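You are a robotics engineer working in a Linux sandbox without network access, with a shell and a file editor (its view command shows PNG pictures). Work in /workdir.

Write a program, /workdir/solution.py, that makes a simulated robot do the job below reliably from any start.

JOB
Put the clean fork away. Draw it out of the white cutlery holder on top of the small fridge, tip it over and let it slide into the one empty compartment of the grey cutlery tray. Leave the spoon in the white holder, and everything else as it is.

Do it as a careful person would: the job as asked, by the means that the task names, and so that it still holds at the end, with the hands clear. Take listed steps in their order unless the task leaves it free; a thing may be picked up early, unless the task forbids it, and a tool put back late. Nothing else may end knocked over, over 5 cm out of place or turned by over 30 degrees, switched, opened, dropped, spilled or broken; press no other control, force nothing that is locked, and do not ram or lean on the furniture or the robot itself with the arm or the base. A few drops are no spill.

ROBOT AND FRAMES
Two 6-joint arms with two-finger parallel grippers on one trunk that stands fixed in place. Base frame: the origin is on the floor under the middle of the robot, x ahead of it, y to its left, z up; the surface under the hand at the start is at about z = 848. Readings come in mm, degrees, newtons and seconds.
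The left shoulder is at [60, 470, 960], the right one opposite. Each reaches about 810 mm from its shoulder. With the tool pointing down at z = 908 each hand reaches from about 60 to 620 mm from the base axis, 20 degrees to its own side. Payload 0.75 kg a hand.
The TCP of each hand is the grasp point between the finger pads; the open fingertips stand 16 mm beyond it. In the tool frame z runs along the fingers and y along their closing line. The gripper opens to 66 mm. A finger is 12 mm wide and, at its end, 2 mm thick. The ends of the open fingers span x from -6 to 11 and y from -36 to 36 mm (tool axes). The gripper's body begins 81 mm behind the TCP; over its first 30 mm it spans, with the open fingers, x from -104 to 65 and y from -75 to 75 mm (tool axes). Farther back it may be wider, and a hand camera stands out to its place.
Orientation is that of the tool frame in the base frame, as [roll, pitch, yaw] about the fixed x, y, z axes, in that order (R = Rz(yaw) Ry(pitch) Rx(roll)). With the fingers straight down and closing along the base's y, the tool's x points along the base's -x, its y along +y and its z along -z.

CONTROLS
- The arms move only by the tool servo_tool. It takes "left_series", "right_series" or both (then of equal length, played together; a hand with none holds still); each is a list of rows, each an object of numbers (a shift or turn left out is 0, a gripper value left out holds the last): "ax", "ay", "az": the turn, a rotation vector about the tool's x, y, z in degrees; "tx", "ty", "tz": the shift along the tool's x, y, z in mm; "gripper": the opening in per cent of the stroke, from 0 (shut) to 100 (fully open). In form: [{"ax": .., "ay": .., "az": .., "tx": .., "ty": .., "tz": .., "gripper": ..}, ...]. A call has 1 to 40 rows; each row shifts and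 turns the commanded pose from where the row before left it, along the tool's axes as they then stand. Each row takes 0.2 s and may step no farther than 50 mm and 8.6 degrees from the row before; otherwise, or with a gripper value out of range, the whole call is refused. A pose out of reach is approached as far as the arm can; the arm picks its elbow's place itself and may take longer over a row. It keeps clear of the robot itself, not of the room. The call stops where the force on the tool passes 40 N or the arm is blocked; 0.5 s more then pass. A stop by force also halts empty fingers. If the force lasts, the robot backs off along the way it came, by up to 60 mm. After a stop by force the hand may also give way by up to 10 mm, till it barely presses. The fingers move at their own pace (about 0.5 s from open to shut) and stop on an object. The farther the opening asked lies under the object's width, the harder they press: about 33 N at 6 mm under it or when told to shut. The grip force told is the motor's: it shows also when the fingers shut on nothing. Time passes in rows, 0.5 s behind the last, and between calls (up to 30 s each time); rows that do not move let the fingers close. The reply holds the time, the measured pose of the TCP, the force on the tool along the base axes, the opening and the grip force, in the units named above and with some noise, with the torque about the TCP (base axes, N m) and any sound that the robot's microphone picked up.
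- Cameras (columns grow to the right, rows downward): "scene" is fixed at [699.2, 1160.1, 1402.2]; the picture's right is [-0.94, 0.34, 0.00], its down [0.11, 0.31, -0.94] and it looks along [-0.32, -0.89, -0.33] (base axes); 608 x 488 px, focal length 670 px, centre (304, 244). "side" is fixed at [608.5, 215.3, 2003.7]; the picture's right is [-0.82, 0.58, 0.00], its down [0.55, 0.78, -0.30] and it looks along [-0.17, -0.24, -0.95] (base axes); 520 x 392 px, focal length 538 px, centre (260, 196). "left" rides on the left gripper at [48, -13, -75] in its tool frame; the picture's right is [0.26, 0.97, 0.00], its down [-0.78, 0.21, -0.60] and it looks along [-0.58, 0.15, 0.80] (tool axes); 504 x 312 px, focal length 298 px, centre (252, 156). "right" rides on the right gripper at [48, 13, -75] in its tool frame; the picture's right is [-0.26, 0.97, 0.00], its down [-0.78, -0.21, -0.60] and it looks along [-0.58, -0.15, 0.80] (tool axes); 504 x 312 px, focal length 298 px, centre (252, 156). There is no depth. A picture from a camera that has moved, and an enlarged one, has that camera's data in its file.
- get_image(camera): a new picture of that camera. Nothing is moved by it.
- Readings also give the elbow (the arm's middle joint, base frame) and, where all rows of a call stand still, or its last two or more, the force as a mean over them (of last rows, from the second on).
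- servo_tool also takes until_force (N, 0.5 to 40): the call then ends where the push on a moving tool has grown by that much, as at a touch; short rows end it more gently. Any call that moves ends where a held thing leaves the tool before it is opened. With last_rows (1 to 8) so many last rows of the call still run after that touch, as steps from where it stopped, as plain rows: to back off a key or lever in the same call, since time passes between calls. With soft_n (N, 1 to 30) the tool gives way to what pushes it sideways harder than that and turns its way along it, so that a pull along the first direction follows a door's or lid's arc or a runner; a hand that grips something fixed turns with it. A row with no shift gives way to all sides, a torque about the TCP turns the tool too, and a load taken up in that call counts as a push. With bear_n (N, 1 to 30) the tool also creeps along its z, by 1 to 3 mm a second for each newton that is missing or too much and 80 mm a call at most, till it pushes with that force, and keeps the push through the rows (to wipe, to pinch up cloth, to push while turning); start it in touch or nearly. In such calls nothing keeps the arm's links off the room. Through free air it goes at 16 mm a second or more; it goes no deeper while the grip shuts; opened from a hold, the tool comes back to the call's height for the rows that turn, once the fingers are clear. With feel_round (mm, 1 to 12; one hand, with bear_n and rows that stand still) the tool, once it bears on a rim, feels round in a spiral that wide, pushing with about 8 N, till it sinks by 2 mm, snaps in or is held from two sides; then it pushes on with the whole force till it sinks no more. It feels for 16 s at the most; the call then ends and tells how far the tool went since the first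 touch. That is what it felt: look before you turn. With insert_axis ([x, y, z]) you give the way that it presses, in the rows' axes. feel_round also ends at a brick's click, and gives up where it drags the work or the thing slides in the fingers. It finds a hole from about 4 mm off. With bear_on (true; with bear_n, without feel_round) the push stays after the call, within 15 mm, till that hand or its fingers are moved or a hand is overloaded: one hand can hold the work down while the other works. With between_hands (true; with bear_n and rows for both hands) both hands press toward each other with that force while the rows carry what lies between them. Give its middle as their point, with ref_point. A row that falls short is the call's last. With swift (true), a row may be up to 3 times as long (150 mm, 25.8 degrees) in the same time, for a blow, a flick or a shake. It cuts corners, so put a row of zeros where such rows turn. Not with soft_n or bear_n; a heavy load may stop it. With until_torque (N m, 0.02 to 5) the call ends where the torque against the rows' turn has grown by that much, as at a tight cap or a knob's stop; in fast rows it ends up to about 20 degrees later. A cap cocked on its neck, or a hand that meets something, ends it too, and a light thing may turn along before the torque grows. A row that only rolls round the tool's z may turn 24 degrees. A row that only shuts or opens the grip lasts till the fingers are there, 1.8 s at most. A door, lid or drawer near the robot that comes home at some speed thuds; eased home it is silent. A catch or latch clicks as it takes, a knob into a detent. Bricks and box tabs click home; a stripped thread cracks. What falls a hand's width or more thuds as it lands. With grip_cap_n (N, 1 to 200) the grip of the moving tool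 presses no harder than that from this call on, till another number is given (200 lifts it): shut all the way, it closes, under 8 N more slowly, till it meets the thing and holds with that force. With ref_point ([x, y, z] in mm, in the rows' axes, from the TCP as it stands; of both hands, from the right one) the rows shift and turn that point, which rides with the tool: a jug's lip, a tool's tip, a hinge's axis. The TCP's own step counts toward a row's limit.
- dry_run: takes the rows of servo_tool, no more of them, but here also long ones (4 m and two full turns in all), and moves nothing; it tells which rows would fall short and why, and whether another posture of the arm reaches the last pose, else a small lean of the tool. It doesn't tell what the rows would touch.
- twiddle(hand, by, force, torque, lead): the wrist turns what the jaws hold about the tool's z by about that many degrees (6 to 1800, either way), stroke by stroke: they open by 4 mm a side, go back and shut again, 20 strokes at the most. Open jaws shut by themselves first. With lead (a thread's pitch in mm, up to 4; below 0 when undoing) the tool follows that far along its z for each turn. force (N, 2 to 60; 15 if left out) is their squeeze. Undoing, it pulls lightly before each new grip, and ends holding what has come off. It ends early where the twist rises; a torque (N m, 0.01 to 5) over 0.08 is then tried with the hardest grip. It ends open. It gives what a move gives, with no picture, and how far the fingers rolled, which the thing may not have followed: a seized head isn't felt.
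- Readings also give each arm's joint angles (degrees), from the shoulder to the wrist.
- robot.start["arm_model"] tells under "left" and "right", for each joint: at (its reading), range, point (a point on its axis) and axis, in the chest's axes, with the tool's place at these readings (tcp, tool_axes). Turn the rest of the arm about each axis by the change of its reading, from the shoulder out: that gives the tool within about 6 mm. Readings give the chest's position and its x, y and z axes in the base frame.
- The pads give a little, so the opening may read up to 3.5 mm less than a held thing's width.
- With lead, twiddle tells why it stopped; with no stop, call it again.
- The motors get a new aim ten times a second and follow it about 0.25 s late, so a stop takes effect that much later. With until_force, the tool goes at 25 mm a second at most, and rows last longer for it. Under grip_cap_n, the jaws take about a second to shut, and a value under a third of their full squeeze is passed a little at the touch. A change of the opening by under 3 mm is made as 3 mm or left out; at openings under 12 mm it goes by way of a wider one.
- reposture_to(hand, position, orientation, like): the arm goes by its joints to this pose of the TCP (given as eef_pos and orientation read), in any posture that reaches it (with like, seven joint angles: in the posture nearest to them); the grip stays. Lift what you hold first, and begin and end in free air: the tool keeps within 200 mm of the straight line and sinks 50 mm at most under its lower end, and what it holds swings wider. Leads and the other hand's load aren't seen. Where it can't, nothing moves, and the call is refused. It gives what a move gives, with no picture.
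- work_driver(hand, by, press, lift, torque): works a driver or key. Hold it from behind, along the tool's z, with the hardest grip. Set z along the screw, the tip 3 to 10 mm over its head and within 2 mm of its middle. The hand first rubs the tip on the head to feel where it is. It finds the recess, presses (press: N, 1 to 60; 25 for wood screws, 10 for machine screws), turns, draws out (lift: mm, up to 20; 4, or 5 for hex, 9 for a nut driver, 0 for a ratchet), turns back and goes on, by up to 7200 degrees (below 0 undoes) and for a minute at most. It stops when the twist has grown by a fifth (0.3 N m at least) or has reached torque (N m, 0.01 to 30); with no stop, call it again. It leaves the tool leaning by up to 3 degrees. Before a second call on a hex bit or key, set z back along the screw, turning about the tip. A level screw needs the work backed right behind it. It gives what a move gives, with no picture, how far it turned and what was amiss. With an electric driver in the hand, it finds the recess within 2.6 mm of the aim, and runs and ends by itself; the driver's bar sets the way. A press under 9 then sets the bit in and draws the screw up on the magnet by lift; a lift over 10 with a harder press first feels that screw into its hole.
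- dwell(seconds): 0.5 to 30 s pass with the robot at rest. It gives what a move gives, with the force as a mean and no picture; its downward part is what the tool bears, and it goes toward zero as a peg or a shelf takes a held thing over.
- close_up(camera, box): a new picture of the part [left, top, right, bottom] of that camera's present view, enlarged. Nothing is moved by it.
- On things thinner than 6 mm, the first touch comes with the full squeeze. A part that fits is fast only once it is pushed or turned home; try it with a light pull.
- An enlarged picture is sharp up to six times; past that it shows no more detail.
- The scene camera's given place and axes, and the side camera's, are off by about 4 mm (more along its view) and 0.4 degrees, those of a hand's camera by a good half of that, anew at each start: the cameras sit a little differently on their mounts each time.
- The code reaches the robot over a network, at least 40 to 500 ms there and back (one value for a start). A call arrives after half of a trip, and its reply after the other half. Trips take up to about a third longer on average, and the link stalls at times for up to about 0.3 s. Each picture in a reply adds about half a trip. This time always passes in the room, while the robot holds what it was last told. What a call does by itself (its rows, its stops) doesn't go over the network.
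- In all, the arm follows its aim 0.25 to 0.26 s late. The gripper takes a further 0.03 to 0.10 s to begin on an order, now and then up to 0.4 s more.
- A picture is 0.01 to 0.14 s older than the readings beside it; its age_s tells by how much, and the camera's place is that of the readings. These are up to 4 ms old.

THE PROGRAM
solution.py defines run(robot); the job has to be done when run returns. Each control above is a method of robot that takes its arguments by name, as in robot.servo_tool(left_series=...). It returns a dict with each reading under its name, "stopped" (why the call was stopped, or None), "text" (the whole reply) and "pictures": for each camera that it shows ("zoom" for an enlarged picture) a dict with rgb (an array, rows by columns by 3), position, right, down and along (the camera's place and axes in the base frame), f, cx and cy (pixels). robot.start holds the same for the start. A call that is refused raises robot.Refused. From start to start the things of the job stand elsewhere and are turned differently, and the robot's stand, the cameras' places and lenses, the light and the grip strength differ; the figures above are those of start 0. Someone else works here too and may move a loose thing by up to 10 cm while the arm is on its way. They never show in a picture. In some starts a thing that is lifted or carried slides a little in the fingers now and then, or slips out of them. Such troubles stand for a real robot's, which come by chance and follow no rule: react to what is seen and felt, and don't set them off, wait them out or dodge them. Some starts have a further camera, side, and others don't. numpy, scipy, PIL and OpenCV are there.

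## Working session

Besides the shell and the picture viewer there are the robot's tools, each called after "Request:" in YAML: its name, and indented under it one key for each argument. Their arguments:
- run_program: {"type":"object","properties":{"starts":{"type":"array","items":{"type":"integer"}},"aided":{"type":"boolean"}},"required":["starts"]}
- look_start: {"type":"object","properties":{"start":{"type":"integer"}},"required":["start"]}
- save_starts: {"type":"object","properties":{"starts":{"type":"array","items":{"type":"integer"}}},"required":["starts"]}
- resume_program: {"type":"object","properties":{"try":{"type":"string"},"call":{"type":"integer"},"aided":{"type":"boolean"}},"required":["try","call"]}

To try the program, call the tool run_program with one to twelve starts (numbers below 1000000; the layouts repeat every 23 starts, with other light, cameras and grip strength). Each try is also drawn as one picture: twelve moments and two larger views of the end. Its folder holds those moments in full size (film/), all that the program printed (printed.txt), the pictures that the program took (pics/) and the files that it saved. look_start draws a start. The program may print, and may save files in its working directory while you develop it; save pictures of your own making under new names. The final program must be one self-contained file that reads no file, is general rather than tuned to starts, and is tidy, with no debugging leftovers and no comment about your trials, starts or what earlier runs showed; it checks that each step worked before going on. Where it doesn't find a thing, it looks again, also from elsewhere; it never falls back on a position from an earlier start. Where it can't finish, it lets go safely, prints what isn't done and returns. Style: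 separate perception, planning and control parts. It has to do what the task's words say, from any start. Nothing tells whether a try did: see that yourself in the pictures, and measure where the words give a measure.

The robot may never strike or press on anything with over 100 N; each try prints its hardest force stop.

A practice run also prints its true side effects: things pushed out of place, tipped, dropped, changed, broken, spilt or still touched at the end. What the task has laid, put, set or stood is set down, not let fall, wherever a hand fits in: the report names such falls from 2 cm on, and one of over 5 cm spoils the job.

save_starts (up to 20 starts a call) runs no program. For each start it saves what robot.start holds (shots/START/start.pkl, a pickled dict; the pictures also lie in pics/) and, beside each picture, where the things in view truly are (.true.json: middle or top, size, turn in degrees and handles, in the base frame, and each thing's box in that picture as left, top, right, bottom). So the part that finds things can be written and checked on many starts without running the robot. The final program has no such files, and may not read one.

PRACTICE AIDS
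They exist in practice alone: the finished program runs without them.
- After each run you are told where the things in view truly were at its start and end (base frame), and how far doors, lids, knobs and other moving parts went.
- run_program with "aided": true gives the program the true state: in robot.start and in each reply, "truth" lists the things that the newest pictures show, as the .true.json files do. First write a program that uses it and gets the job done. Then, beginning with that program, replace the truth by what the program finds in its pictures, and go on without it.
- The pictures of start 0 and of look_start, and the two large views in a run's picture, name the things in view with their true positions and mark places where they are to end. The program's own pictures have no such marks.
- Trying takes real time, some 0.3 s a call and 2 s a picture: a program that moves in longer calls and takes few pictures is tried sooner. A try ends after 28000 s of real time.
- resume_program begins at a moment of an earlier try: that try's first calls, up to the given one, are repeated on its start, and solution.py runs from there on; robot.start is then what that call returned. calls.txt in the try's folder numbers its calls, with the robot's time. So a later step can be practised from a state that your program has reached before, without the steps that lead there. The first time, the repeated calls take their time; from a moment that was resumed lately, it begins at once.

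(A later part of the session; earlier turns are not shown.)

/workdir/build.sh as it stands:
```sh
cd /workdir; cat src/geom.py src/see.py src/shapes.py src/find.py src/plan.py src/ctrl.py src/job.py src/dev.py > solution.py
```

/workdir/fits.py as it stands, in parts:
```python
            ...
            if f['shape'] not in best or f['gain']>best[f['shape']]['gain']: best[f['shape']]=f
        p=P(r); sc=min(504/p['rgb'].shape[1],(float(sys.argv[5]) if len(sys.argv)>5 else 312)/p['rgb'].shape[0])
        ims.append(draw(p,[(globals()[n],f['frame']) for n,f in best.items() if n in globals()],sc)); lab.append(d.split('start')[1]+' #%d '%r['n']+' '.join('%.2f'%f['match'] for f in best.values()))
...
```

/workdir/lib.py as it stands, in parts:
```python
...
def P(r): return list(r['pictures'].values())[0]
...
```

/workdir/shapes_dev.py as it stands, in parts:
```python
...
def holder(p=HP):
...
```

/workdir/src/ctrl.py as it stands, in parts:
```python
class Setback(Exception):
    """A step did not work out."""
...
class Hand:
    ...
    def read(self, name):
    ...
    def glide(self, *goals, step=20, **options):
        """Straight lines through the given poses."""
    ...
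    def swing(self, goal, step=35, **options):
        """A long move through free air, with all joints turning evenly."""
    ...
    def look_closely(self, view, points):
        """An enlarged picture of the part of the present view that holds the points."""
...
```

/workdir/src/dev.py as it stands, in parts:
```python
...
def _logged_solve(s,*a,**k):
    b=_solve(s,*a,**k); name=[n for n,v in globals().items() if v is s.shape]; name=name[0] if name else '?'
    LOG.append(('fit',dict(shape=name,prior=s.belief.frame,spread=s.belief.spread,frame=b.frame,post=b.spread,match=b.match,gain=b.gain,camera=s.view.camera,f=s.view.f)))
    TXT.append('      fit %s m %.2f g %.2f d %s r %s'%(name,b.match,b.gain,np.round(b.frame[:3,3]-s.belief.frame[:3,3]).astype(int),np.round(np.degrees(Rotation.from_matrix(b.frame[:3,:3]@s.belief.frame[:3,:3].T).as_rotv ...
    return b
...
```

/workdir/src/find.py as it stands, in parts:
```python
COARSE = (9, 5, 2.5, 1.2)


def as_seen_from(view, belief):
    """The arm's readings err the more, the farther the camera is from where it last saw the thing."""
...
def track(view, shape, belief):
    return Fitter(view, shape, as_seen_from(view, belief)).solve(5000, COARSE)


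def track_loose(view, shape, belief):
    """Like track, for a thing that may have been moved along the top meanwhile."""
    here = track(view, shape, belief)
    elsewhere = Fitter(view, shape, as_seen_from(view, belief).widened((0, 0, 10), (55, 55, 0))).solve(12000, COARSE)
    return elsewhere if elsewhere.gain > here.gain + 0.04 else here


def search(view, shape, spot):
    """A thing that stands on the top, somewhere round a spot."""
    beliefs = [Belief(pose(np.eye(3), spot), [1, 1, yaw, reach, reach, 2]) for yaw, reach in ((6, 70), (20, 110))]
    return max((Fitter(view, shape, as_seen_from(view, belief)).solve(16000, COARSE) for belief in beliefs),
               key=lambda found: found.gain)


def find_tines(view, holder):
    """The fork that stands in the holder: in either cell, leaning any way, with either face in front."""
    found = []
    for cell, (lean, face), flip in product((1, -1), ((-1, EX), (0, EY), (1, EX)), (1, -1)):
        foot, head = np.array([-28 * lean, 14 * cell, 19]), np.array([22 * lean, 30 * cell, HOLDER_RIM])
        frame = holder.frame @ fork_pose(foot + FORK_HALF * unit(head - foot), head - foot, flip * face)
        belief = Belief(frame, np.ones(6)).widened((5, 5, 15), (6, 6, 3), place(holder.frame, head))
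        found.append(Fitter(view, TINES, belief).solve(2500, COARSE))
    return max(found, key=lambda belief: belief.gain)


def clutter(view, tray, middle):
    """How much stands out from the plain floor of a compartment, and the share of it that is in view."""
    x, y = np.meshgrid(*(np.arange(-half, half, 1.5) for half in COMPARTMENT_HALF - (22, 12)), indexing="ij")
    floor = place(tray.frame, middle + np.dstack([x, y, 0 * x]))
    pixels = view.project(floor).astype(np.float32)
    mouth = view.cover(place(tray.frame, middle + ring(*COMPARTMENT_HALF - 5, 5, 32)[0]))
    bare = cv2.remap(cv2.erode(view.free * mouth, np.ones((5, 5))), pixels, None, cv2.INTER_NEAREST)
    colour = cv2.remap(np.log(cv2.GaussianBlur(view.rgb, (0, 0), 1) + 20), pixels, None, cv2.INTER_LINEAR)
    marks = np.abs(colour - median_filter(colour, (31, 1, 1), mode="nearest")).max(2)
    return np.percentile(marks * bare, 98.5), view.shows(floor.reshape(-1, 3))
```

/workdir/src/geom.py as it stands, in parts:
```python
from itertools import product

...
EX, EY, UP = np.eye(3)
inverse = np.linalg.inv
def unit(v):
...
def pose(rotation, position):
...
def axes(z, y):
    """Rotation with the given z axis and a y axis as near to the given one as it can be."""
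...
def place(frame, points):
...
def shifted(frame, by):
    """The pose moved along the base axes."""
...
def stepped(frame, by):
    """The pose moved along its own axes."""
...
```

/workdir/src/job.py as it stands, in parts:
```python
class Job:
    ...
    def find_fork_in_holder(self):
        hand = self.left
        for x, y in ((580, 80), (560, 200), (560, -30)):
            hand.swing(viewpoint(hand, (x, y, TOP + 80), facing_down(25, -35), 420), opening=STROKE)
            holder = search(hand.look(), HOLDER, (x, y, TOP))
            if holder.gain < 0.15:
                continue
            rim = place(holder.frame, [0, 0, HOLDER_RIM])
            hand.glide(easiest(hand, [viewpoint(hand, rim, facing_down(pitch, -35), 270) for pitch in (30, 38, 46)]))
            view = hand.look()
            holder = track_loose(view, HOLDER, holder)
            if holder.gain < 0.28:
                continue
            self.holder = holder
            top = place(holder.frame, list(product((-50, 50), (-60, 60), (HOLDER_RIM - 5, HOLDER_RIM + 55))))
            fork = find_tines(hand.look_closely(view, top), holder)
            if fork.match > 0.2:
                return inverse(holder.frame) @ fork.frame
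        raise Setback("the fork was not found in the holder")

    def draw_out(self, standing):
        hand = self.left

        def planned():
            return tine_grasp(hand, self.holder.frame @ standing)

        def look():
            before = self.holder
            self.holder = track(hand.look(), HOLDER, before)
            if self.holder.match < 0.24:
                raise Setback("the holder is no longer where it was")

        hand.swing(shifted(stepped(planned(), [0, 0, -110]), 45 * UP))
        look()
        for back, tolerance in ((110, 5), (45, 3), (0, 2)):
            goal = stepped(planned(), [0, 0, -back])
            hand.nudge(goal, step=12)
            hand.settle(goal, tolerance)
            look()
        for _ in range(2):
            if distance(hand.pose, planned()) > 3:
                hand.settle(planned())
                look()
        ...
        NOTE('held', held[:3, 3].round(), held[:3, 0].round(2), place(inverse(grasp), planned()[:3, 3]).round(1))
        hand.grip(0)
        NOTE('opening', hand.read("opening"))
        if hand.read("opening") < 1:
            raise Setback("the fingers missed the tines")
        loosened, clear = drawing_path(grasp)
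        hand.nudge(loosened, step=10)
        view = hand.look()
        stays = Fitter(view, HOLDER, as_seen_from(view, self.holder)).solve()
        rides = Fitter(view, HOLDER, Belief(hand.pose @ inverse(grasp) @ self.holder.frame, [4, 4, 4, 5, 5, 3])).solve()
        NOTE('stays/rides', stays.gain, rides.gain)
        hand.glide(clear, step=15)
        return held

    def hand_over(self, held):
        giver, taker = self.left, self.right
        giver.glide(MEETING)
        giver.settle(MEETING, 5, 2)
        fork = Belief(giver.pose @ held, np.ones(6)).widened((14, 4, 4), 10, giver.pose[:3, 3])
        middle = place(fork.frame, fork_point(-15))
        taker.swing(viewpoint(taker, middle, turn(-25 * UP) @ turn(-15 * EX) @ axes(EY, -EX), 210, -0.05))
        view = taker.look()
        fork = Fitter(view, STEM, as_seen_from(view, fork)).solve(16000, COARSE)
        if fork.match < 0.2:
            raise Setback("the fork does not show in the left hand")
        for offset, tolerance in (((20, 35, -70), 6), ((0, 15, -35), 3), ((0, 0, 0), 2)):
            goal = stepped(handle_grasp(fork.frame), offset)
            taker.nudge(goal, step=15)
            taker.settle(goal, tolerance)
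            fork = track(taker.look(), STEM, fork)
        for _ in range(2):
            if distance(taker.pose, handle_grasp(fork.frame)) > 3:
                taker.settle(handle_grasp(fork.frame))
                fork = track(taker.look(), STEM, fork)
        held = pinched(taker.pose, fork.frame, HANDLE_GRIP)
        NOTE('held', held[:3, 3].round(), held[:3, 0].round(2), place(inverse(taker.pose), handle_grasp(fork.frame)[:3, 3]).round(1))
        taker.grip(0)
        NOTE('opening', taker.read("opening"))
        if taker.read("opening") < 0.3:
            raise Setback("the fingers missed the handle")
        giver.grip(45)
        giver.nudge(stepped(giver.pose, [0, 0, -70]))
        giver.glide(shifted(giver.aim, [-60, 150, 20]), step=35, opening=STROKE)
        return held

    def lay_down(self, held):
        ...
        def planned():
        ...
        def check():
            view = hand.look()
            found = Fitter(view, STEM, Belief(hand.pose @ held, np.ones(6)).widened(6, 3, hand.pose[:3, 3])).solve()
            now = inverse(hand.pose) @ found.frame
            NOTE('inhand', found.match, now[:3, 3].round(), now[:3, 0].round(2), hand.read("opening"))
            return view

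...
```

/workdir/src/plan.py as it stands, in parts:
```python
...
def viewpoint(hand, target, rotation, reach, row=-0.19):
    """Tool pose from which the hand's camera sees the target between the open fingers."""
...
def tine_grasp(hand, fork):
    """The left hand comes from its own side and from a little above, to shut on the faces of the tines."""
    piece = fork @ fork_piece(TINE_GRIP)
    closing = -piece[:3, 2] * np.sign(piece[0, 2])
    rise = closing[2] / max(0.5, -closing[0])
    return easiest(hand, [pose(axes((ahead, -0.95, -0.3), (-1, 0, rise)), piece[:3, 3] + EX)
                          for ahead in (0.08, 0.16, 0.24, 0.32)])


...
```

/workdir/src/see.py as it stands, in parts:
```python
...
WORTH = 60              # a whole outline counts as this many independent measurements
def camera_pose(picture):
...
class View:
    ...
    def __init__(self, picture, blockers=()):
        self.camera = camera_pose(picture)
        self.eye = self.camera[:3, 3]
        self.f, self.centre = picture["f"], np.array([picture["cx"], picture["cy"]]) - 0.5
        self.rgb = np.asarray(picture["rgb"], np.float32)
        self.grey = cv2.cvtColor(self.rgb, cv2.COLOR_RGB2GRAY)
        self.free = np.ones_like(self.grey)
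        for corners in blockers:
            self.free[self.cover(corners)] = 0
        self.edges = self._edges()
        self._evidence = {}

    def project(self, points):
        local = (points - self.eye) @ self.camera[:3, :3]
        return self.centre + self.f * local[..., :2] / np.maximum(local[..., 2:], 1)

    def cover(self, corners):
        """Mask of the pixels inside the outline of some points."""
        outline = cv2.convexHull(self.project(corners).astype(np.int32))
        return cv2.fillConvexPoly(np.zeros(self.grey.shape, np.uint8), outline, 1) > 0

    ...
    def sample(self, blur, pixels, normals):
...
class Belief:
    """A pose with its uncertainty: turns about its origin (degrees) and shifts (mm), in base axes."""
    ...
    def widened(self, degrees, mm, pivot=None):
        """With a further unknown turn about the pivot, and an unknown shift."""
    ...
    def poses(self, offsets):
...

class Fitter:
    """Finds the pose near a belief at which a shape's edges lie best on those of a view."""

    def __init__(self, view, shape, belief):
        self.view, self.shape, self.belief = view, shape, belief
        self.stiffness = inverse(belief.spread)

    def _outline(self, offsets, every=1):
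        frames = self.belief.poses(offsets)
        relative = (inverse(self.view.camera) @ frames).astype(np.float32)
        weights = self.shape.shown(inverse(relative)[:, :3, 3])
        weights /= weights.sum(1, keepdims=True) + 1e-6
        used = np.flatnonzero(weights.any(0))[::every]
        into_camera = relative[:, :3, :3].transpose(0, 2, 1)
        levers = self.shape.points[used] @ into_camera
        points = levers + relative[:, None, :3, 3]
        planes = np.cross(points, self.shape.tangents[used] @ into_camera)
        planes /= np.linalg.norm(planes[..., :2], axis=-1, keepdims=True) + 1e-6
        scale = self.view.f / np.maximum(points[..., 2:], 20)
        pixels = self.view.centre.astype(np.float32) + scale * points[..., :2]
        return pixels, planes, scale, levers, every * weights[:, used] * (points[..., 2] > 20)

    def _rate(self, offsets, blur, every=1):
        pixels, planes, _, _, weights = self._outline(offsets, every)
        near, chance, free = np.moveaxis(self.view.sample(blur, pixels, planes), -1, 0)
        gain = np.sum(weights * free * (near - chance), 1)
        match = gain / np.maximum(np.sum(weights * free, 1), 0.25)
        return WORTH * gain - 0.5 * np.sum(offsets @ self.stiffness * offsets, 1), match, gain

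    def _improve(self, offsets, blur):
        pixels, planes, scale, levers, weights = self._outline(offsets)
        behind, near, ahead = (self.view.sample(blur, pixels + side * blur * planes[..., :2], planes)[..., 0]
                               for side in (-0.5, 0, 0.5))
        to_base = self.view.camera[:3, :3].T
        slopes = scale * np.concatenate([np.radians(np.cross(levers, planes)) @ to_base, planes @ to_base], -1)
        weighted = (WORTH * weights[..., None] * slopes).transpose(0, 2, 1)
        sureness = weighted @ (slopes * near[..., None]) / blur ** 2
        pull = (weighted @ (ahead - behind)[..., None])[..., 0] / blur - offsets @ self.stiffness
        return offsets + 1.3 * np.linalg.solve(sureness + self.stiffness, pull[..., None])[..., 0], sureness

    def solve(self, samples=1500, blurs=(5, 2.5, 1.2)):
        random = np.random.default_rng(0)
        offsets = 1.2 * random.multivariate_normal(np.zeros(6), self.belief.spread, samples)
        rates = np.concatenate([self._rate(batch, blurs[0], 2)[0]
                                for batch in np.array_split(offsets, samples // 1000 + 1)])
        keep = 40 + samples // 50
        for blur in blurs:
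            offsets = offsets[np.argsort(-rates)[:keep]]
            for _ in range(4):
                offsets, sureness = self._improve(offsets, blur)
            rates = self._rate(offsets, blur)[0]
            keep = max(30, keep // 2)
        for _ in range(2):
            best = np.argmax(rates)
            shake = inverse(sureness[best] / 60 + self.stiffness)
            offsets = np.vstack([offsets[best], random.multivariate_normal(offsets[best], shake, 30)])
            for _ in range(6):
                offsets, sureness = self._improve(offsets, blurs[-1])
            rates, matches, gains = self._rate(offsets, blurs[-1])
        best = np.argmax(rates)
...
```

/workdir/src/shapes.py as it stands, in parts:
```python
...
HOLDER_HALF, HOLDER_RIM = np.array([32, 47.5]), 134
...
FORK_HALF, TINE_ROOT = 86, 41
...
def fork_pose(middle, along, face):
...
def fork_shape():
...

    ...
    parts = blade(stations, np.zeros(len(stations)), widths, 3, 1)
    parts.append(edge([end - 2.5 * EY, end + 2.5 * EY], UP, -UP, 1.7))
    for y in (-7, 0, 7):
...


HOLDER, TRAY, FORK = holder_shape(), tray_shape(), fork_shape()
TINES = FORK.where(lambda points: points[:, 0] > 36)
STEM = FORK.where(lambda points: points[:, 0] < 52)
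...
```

View /workdir/v/a.png

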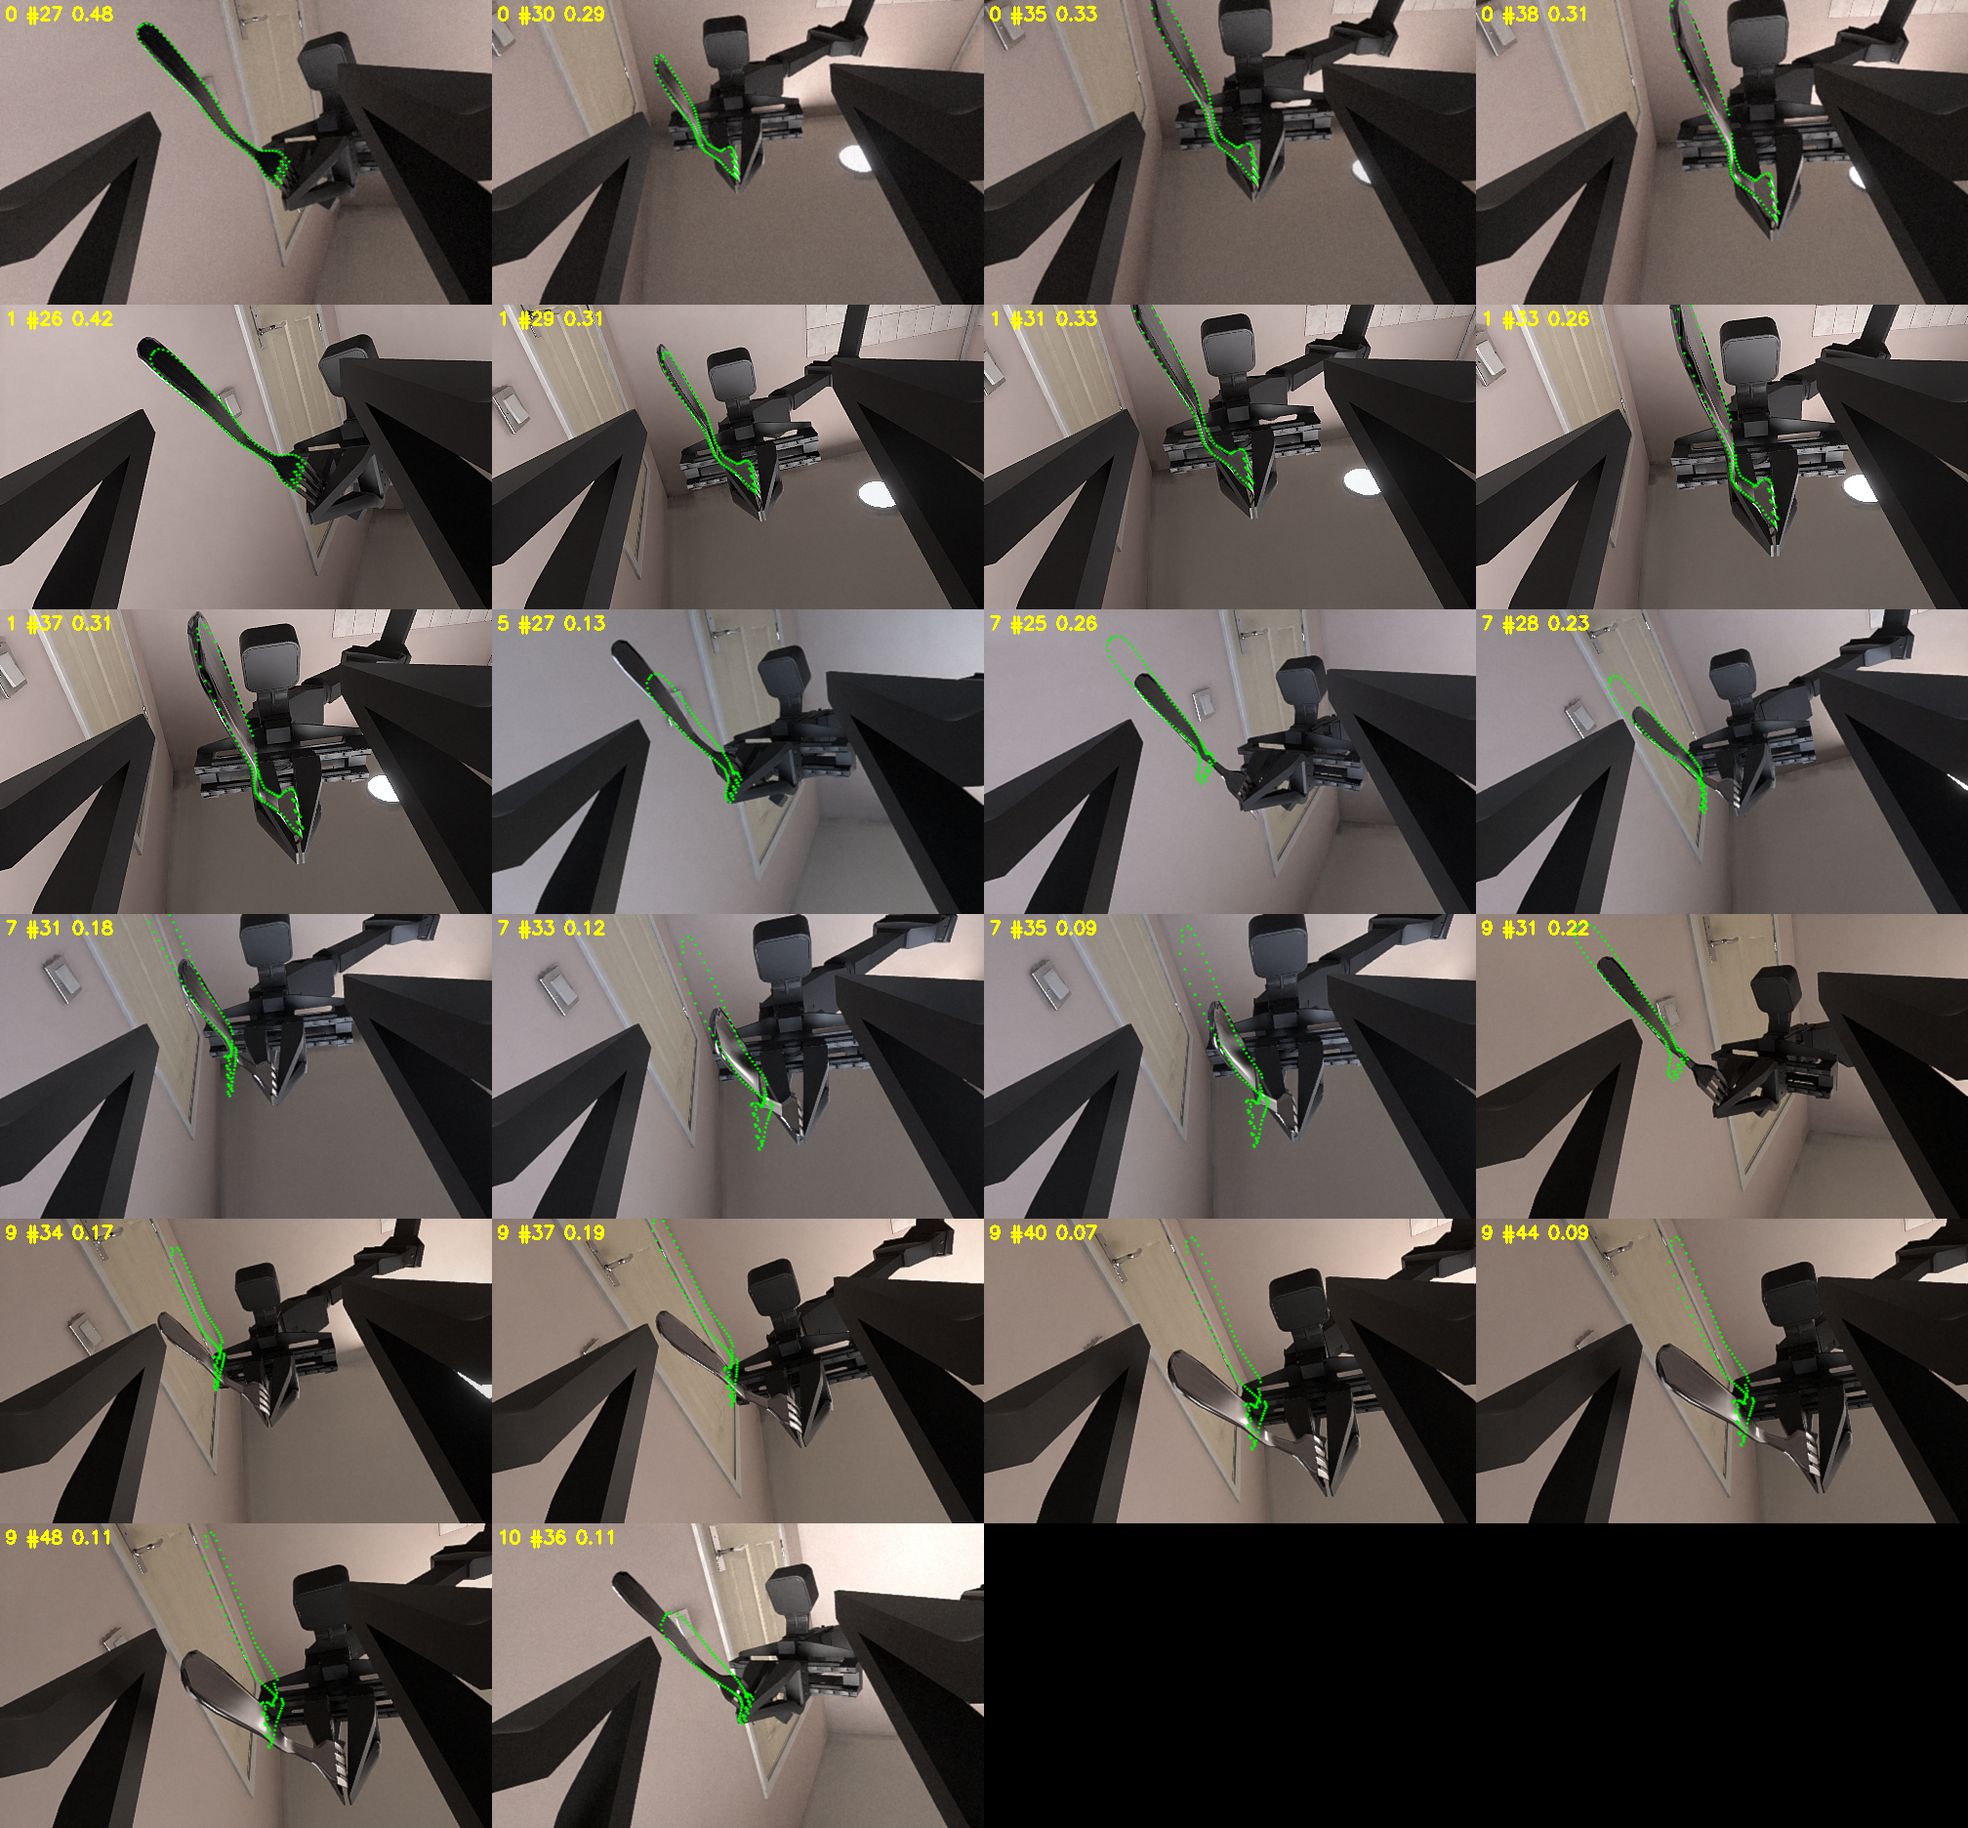

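```bash
cd /workdir; python3 - <<'E'
s=open('src/see.py').read()
a=s.index('class Fitter:')
s=s[:a]+'''class Fitter:
    """Finds the pose near a belief at which a shape's edges lie best on those of some views."""

    def __init__(self, views, shape, belief):
        self.views, self.shape, self.belief = views, shape, belief
        self.stiffness = inverse(belief.spread)

    def _outline(self, view, offsets, every=1):
        relative = (inverse(view.camera) @ self.belief.poses(offsets)).astype(np.float32)
        weights = self.shape.shown(inverse(relative)[:, :3, 3])
        weights /= weights.sum(1, keepdims=True) + 1e-6
        used = np.flatnonzero(weights.any(0))[::every]
        into_camera = relative[:, :3, :3].transpose(0, 2, 1)
        levers = self.shape.points[used] @ into_camera
        points = levers + relative[:, None, :3, 3]
        planes = np.cross(points, self.shape.tangents[used] @ into_camera)
        planes /= np.linalg.norm(planes[..., :2], axis=-1, keepdims=True) + 1e-6
        scale = view.f / np.maximum(points[..., 2:], 20)
        pixels = view.centre.astype(np.float32) + scale * points[..., :2]
        return pixels, planes, scale, levers, every * weights[:, used] * (points[..., 2] > 20)

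    def _rate(self, offsets, blur, every=1):
        gain = shown = 0
        for view in self.views:
            pixels, planes, _, _, weights = self._outline(view, offsets, every)
            near, chance, free = np.moveaxis(view.sample(blur, pixels, planes), -1, 0)
            gain = gain + np.sum(weights * free * (near - chance), 1)
            shown = shown + np.sum(weights * free, 1)
        rate = WORTH * gain - 0.5 * np.sum(offsets @ self.stiffness * offsets, 1)
        return rate, gain / np.maximum(shown, 0.2), gain / len(self.views)

    def _improve(self, offsets, blur):
        sureness, pull = 0, -offsets @ self.stiffness
        for view in self.views:
            pixels, planes, scale, levers, weights = self._outline(view, offsets)
            behind, near, ahead = (view.sample(blur, pixels + side * blur * planes[..., :2], planes)[..., 0]
                                   for side in (-0.5, 0, 0.5))
            to_base = view.camera[:3, :3].T
            slopes = scale * np.concatenate([np.radians(np.cross(levers, planes)) @ to_base, planes @ to_base], -1)
            weighted = (WORTH * weights[..., None] * slopes).transpose(0, 2, 1)
            sureness = sureness + weighted @ (slopes * near[..., None]) / blur ** 2
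            pull = pull + (weighted @ (ahead - behind)[..., None])[..., 0] / blur
        return offsets + 1.3 * np.linalg.solve(sureness + self.stiffness, pull[..., None])[..., 0], sureness

    def solve(self, samples, blurs):
        random = np.random.default_rng(0)
        offsets = 1.2 * random.multivariate_normal(np.zeros(6), self.belief.spread, samples)
        rates = np.concatenate([self._rate(batch, blurs[0], 2)[0]
                                for batch in np.array_split(offsets, samples // 1000 + 1)])
        keep = 40 + samples // 50
        for blur in blurs:
            offsets = offsets[np.argsort(-rates)[:keep]]
            for _ in range(4):
                offsets, sureness = self._improve(offsets, blur)
            rates = self._rate(offsets, blur)[0]
            keep = max(30, keep // 2)
        for _ in range(3):
            best = np.argmax(rates)
            shake = inverse(sureness[best] / 100 + self.stiffness)
            offsets = np.vstack([offsets[best], random.multivariate_normal(offsets[best], shake, 50)])
            for _ in range(6):
                offsets, sureness = self._improve(offsets, blurs[-1])
            rates, matches, gains = self._rate(offsets, blurs[-1])
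        best = np.argmax(rates)
        return Belief(self.belief.poses(offsets)[best], inverse(sureness[best] / 6 + self.stiffness),
                      self.views[-1].camera, matches[best], gains[best])


def fit(views, shape, belief, samples=3000, blurs=(9, 5, 2.5, 1.2)):
    return Fitter(views, shape, belief).solve(samples, blurs)
'''
s=s.replace("        self.eye = self.camera[:3, 3]\n","").replace("local = (points - self.eye) @ self.camera[:3, :3]","local = (points - self.camera[:3, 3]) @ self.camera[:3, :3]")
s=s.replace('''    def cover(self''','''    def relative_to(self, frame):
        """The same view, with its camera given in a thing's own frame."""
        view = copy(self)
        view.camera = inverse(frame) @ self.camera
        return view

    def cover(self''')
open('src/see.py','w').write(s)
s=open('src/geom.py').read().replace("from itertools","from copy import copy\nfrom itertools")
open('src/geom.py','w').write(s)
s=open('src/shapes.py').read().replace("UP, -UP, 1.7))","UP, -UP, 1.7, weight=2.5))")
open('src/shapes.py','w').write(s)
s=open('src/find.py').read()
s=s.replace("COARSE = (9, 5, 2.5, 1.2)\n\n\n","")
s=s.replace("Fitter(view, shape, as_seen_from(view, belief)).solve(5000, COARSE)","fit([view], shape, as_seen_from(view, belief), 5000)")
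s=s.replace("Fitter(view, shape, as_seen_from(view, belief).widened((0, 0, 10), (55, 55, 0))).solve(12000, COARSE)","fit([view], shape, as_seen_from(view, belief).widened((0, 0, 10), (55, 55, 0)), 12000)")
s=s.replace("Fitter(view, shape, as_seen_from(view, belief)).solve(16000, COARSE)","fit([view], shape, as_seen_from(view, belief), 16000)")
a=s.index('def find_tines'); b=s.index('def clutter')
s=s[:a]+'''def standing_forks():
    """How a fork may stand, in the holder's frame: in either cell, leaning any way, either face in front."""
    for cell, (lean, face), flip in product((1, -1), ((-1, EX), (0, EY), (1, EX)), (1, -1)):
        foot, head = np.array([-28 * lean, 14 * cell, 19]), np.array([22 * lean, 30 * cell, HOLDER_RIM])
        frame = fork_pose(foot + FORK_HALF * unit(head - foot), head - foot, flip * face)
        yield Belief(frame, np.ones(6)).widened((4, 4, 12), (5, 5, 3), head)


def find_tines(views):
    return max((fit(views, TINES, belief, blurs=(9, 5, 2.5, 1.5)) for belief in standing_forks()),
               key=lambda found: found.gain)


'''+s[b:]
open('src/find.py','w').write(s)
s=open('src/plan.py').read()
s=s.replace("    rise = closing[2] / max(0.5, -closing[0])\n","    rise = np.tan(np.arcsin(closing[2]) - np.radians(4) * np.sign(fork[0, 0]))\n")
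open('src/plan.py','w').write(s)
s=open('src/job.py').read()
a=s.index("            self.holder = holder\n"); b=s.index('''        raise Setback("the fork was not found''')
s=s[:a]+'''            front = self.rim_closely(view, holder)
            hand.swing(viewpoint(hand, place(holder.frame, [-15, 25, HOLDER_RIM]), axes((-0.15, -0.95, -0.2), -EX), 250))
            view = hand.look()
            self.holder = track_loose(view, HOLDER, holder)
            fork = find_tines([front, self.rim_closely(view, self.holder)])
            if fork.match > 0.15:
                return fork.frame
'''+s[b:]
s=s.replace('''    def draw_out(self''','''    def rim_closely(self, view, holder):
        """An enlarged view of what stands out of the holder, in the holder's frame."""
        top = place(holder.frame, list(product((-50, 50), (-60, 60), (HOLDER_RIM - 20, HOLDER_RIM + 55))))
        view = self.left.look_closely(view, top)
        return view.relative_to(fit([view], HOLDER, holder, 500, (5, 2.5, 1.5)).frame)

    def draw_out(self''')
s=s.replace('''        hand.swing(shifted(stepped(planned(), [0, 0, -110]), 45 * UP))
        look()
        for back, tolerance in ((110, 5), (45, 3), (0, 2)):''','''        hand.glide(shifted(stepped(planned(), [0, 0, -110]), 15 * UP))
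        look()
        for back, tolerance in ((45, 3), (0, 2)):''')
s=s.replace("Fitter(view, HOLDER, as_seen_from(view, self.holder)).solve()","track(view, HOLDER, self.holder)")
s=s.replace("Fitter(view, HOLDER, Belief(hand.pose @ inverse(grasp) @ self.holder.frame, [4, 4, 4, 5, 5, 3])).solve()","fit([view], HOLDER, Belief(hand.pose @ inverse(grasp) @ self.holder.frame, [4, 4, 4, 5, 5, 3]))")
s=s.replace("Fitter(view, STEM, as_seen_from(view, fork)).solve(16000, COARSE)","fit([view], STEM, as_seen_from(view, fork), 16000)")
s=s.replace("Fitter(view, STEM, Belief(hand.pose @ held, np.ones(6)).widened(6, 3, hand.pose[:3, 3])).solve()","fit([view], STEM, Belief(hand.pose @ held, np.ones(6)).widened(6, 3, hand.pose[:3, 3]))")
s=s.replace('''        if taker.read("opening") < 0.3:
            raise Setback("the fingers missed the handle")
''','')
open('src/job.py','w').write(s)
s=open('src/dev.py').read().replace("camera=s.view.camera,f=s.view.f","cameras=[v.camera for v in s.views]")
open('src/dev.py','w').write(s)
s=open('lib.py').read().replace("v.eye","v.camera[:3,3]")
open('lib.py','w').write(s)
s=open('fits.py').read().replace("        p=P(r); sc","        if 'TINES' in best: best['TINES']['frame']=camera_pose(P(r))@inverse(best['TINES']['cameras'][-1])@best['TINES']['frame']\n        p=P(r); sc")
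open('fits.py','w').write(s)
s=open('t23.py').read().replace("G110=","side=(L,viewpoint(L,h+[-15,25,134],axes((-0.15, -0.95, -0.2), -EX),250)),G110=")
open('t23.py','w').write(s)
E
sh build.sh; python3 t23.py | grep -v "^   [QTeoh]"
```

```text
0 [536 110 850] F [ 498.7  -22.8 1136.1] [-0.25, 0.35, 0.9] laid [12.  48.  20.8] [1.0, -0.0, -0.09]
5 [645  60 850] F [ 498.9  -23.6 1136.5] [-0.25, 0.37, 0.9] laid [12.  48.  20.6] [1.0, 0.0, -0.09]
   side [ 668.7  216.3 1069.3] z [-0.15, -0.97, -0.2] y [-0.99, 0.15, 0.03] None inf
   clear [ 586.3  101.3 1210.8] z [0.31, -0.93, -0.18] y [-0.93, -0.26, -0.25] [21.4 30.9 47.6 68.3 54.5 97.6] 4
8 [650 111 850] F [ 498.7  -22.8 1136.1] [-0.25, 0.35, 0.9] laid [12.  48.  19.7] [1.0, -0.0, -0.09]
   tray2 [ 326.3 -225.8 1115.8] z [0.13, 0.04, -0.99] y [-0.26, 0.97, 0.0] [44.7 -3.5 83.8 -3.9 92.8 29.3] 0
   side [ 673.2  266.6 1071.6] z [-0.15, -0.97, -0.2] y [-0.99, 0.15, 0.03] None inf
   G110 [ 607.5  250.8 1038.8] z [0.08, -0.95, -0.3] y [-0.99, -0.03, -0.17] [ 3.2 39.7 60.7 74.  79.4 72. ] 0
   G [ 616.3  146.3 1005.8] z [0.08, -0.95, -0.3] y [-0.99, -0.03, -0.17] [13.9 47.5 52.7 75.1 69.3 75.2] 0
   clear [ 591.3  152.3 1210.8] z [0.24, -0.95, -0.18] y [-0.96, -0.2, -0.21] [14.7 31.4 46.5 72.1 65.1 96.5] 6
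11 [600  10 850] F [ 498.7  -22.8 1136.1] [-0.25, 0.35, 0.9] laid [12.  48.  20.8] [1.0, -0.0, -0.09]
   side [ 623.6  165.7 1070.9] z [-0.15, -0.97, -0.2] y [-0.99, 0.15, 0.03] None inf
   clear [ 541.3   51.3 1210.8] z [0.24, -0.95, -0.18] y [-0.96, -0.2, -0.21] [27.7 28.4 51.6 68.2 52.4 99.2] 0
3 [610 147 850] F [ 498.7  -22.8 1136.1] [-0.25, 0.35, 0.9] laid [12.  48.  20.2] [1.0, 0.0, -0.09]
   side [ 632.7  303.3 1070.4] z [-0.15, -0.97, -0.2] y [-0.99, 0.15, 0.03] None inf
```

```bash
cd /workdir; sed -i 's/axes((-0.15, -0.95, -0.2), -EX)/axes((0.42, -0.9, -0.15), -EX)/' src/job.py t23.py; sh build.sh; python3 t23.py | grep side
```

```text
   side [ 586.4  267.1 1065.5] z [0.42, -0.9, -0.15] y [-0.91, -0.41, -0.07] [ 3.1 22.2 91.3 93.3 60.9 63.7] 0
```

Request:
run_program:
  starts: [5,7,9,10,13,14]
  aided: true

```text
start 5: the program ran to its end; ended at 98 s after 70 calls; force stops 0; side effects: none; picture: runs/011_start5/film.png
truly, at the start (base frame, mm): fork middle [639.0, 86.0, 947.0], turned 160.0 degrees; cutlery tray top [678.0, -172.0, 854.0], turned 90.0 degrees; tablespoon middle [637.0, 45.0, 951.0], turned -175.0 degrees; bottle opener middle [503.0, -300.0, 866.0], turned 94.0 degrees; teaspoon middle [619.0, -51.0, 861.0], turned -180.0 degrees; cutlery holder middle [645.0, 60.0, 917.0], turned 90.0 degrees; spoon middle [665.0, -247.0, 863.0], turned 179.0 degrees; cutlery tray middle [645.0, -220.0, 870.0], turned 90.0 degrees
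truly, at the end (base frame, mm): fork middle [645.0, -170.0, 861.0], turned 4.0 degrees; cutlery tray top [678.0, -172.0, 854.0], turned 90.0 degrees; tablespoon middle [634.0, 47.0, 951.0], turned -173.0 degrees; bottle opener middle [503.0, -300.0, 866.0], turned 94.0 degrees; cutlery tray middle [645.0, -220.0, 870.0], turned 90.0 degrees; spoon middle [665.0, -247.0, 863.0], turned 179.0 degrees; teaspoon middle [619.0, -51.0, 861.0], turned -180.0 degrees; spoon middle [695.0, -290.0, 863.0], turned -179.0 degrees; spoon middle [679.0, -328.0, 885.0], turned 89.0 degrees; teaspoon middle [735.0, -102.0, 861.0], turned -180.0 degrees; teaspoon middle [737.0, -72.0, 861.0], turned -180.0 degrees; cutlery holder middle [642.0, 62.0, 917.0], turned 91.0 degrees

start 7: the program ran to its end; ended at 93 s after 63 calls; force stops 0; side effects: none; picture: runs/011_start7/film.png
truly, at the start (base frame, mm): fork middle [606.0, 174.0, 941.0], turned 153.0 degrees; cutlery tray top [643.0, -91.0, 854.0], turned 90.0 degrees; tablespoon middle [603.0, 136.0, 948.0], turned 173.0 degrees; bottle opener middle [468.0, -219.0, 866.0], turned 94.0 degrees; cutlery holder middle [610.0, 146.0, 914.0], turned 90.0 degrees; teaspoon middle [584.0, 30.0, 861.0], turned -180.0 degrees; spoon middle [630.0, -166.0, 863.0], turned 179.0 degrees; cutlery tray middle [610.0, -139.0, 870.0], turned 90.0 degrees; spoon middle [660.0, -209.0, 863.0], turned -179.0 degrees; spoon middle [644.0, -247.0, 885.0], turned 89.0 degrees
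truly, at the end (base frame, mm): fork middle [607.0, -93.0, 861.0], turned 2.0 degrees; cutlery tray top [642.0, -91.0, 854.0], turned 90.0 degrees; tablespoon middle [603.0, 136.0, 948.0], turned 171.0 degrees; bottle opener middle [468.0, -219.0, 866.0], turned 94.0 degrees; spoon middle [630.0, -166.0, 863.0], turned 179.0 degrees; cutlery tray middle [609.0, -139.0, 870.0], turned 90.0 degrees; teaspoon middle [583.0, 30.0, 861.0], turned -180.0 degrees; spoon middle [660.0, -209.0, 863.0], turned -179.0 degrees; spoon middle [643.0, -247.0, 885.0], turned 89.0 degrees; teaspoon middle [699.0, -21.0, 861.0], turned -180.0 degrees; teaspoon middle [701.0, 9.0, 861.0], turned -180.0 degrees; cutlery holder middle [612.0, 146.0, 914.0], turned 88.0 degrees

start 9: the program ran to its end; ended at 94 s after 66 calls; force stops 0; side effects: none; picture: runs/011_start9/film.png
truly, at the start (base frame, mm): fork middle [574.0, 86.0, 947.0], turned 160.0 degrees; cutlery tray top [613.0, -172.0, 854.0], turned 90.0 degrees; tablespoon middle [572.0, 45.0, 951.0], turned -175.0 degrees; teaspoon middle [554.0, -51.0, 861.0], turned 180.0 degrees; bottle opener middle [438.0, -300.0, 866.0], turned 94.0 degrees; cutlery holder middle [580.0, 60.0, 917.0], turned 90.0 degrees; cutlery tray middle [580.0, -220.0, 870.0], turned 90.0 degrees; spoon middle [600.0, -247.0, 863.0], turned 179.0 degrees; teaspoon middle [670.0, -102.0, 861.0], turned -180.0 degrees; spoon middle [630.0, -290.0, 863.0], turned -179.0 degrees; teaspoon middle [672.0, -72.0, 861.0], turned -180.0 degrees; spoon middle [614.0, -328.0, 885.0], turned 89.0 degrees
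truly, at the end (base frame, mm): fork middle [581.0, -169.0, 861.0], turned 5.0 degrees; cutlery tray top [613.0, -172.0, 854.0], turned 90.0 degrees; tablespoon middle [568.0, 46.0, 951.0], turned -174.0 degrees; bottle opener middle [438.0, -300.0, 866.0], turned 94.0 degrees; spoon middle [600.0, -247.0, 863.0], turned 179.0 degrees; cutlery tray middle [580.0, -220.0, 870.0], turned 90.0 degrees; teaspoon middle [554.0, -51.0, 861.0], turned 180.0 degrees; spoon middle [630.0, -290.0, 863.0], turned -179.0 degrees; spoon middle [614.0, -328.0, 885.0], turned 89.0 degrees; teaspoon middle [670.0, -102.0, 861.0], turned -180.0 degrees; teaspoon middle [672.0, -72.0, 861.0], turned -180.0 degrees; cutlery holder middle [576.0, 62.0, 917.0], turned 90.0 degrees

start 10: the program ran to its end; ended at 93 s after 59 calls; force stops 0; side effects: none; picture: runs/011_start10/film.png
truly, at the start (base frame, mm): fork middle [604.0, 43.0, 947.0], turned 160.0 degrees; cutlery tray top [643.0, -215.0, 854.0], turned 90.0 degrees; tablespoon middle [602.0, 2.0, 951.0], turned -175.0 degrees; bottle opener middle [468.0, -343.0, 866.0], turned 94.0 degrees; teaspoon middle [584.0, -94.0, 861.0], turned 180.0 degrees; cutlery holder middle [610.0, 17.0, 917.0], turned 90.0 degrees; spoon middle [630.0, -290.0, 863.0], turned 179.0 degrees; cutlery tray middle [610.0, -263.0, 870.0], turned 90.0 degrees; spoon middle [660.0, -333.0, 863.0], turned -179.0 degrees; spoon middle [644.0, -371.0, 885.0], turned 89.0 degrees; teaspoon middle [700.0, -145.0, 861.0], turned -180.0 degrees
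truly, at the end (base frame, mm): fork middle [620.0, -215.0, 861.0], turned 0.0 degrees; cutlery tray top [643.0, -215.0, 854.0], turned 90.0 degrees; tablespoon middle [599.0, 3.0, 951.0], turned -174.0 degrees; bottle opener middle [468.0, -343.0, 866.0], turned 94.0 degrees; cutlery tray middle [610.0, -263.0, 870.0], turned 90.0 degrees; spoon middle [630.0, -290.0, 863.0], turned 179.0 degrees; teaspoon middle [584.0, -94.0, 861.0], turned 180.0 degrees; spoon middle [660.0, -333.0, 863.0], turned -179.0 degrees; spoon middle [644.0, -371.0, 885.0], turned 89.0 degrees; teaspoon middle [700.0, -145.0, 861.0], turned -180.0 degrees; teaspoon middle [702.0, -115.0, 861.0], turned -180.0 degrees; cutlery holder middle [607.0, 19.0, 917.0], turned 90.0 degrees

start 13: the program ran to its end; ended at 103 s after 73 calls; force stops 0; side effects: none; picture: runs/011_start13/film.png
truly, at the start (base frame, mm): fork middle [607.0, 86.0, 947.0], turned 160.0 degrees; cutlery tray top [646.0, -172.0, 854.0], turned 90.0 degrees; tablespoon middle [605.0, 45.0, 951.0], turned -175.0 degrees; bottle opener middle [471.0, -300.0, 866.0], turned 94.0 degrees; teaspoon middle [587.0, -51.0, 861.0], turned 180.0 degrees; spoon middle [633.0, -247.0, 863.0], turned 179.0 degrees; cutlery tray middle [613.0, -220.0, 870.0], turned 90.0 degrees; spoon middle [663.0, -290.0, 863.0], turned -179.0 degrees; cutlery holder middle [613.0, 60.0, 917.0], turned 90.0 degrees; spoon middle [647.0, -328.0, 885.0], turned 89.0 degrees; teaspoon middle [703.0, -102.0, 861.0], turned -180.0 degrees; teaspoon middle [705.0, -72.0, 861.0], turned -180.0 degrees
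truly, at the end (base frame, mm): fork middle [616.0, -177.0, 861.0], turned 2.0 degrees; cutlery tray top [646.0, -172.0, 854.0], turned 90.0 degrees; tablespoon middle [603.0, 45.0, 951.0], turned -174.0 degrees; bottle opener middle [471.0, -300.0, 866.0], turned 94.0 degrees; cutlery tray middle [613.0, -220.0, 870.0], turned 90.0 degrees; spoon middle [633.0, -247.0, 863.0], turned 179.0 degrees; teaspoon middle [587.0, -51.0, 861.0], turned 180.0 degrees; spoon middle [663.0, -290.0, 863.0], turned -179.0 degrees; spoon middle [647.0, -328.0, 885.0], turned 89.0 degrees; teaspoon middle [703.0, -102.0, 861.0], turned -180.0 degrees; teaspoon middle [705.0, -72.0, 861.0], turned -180.0 degrees; cutlery holder middle [611.0, 61.0, 917.0], turned 90.0 degrees

start 14: the program ran to its end; ended at 117 s after 61 calls; force stops 0; side effects: none; picture: runs/011_start14/film.png
truly, at the start (base frame, mm): fork middle [644.0, 136.0, 947.0], turned 160.0 degrees; cutlery tray top [683.0, -122.0, 854.0], turned 90.0 degrees; tablespoon middle [642.0, 95.0, 951.0], turned -175.0 degrees; bottle opener middle [508.0, -250.0, 866.0], turned 94.0 degrees; teaspoon middle [624.0, -1.0, 861.0], turned 180.0 degrees; spoon middle [670.0, -197.0, 863.0], turned 179.0 degrees; cutlery tray middle [650.0, -170.0, 870.0], turned 90.0 degrees
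truly, at the end (base frame, mm): fork middle [660.0, -129.0, 861.0], turned -4.0 degrees; cutlery tray top [682.0, -123.0, 854.0], turned 90.0 degrees; tablespoon middle [641.0, 95.0, 951.0], turned -175.0 degrees; bottle opener middle [507.0, -251.0, 866.0], turned 94.0 degrees; spoon middle [669.0, -197.0, 863.0], turned 179.0 degrees; cutlery tray middle [649.0, -170.0, 870.0], turned 90.0 degrees; teaspoon middle [623.0, -2.0, 861.0], turned -180.0 degrees; spoon middle [699.0, -240.0, 863.0], turned -179.0 degrees; spoon middle [683.0, -279.0, 885.0], turned 89.0 degrees; teaspoon middle [739.0, -52.0, 861.0], turned -180.0 degrees; teaspoon middle [741.0, -22.0, 861.0], turned -180.0 degrees; cutlery holder middle [649.0, 111.0, 917.0], turned 90.0 degrees
truly, parts that move: light switch rocker turns from -7 (shut) to 7 (open) degrees: 7 at the start, 7 to 7 on the way, 7 at the end
```

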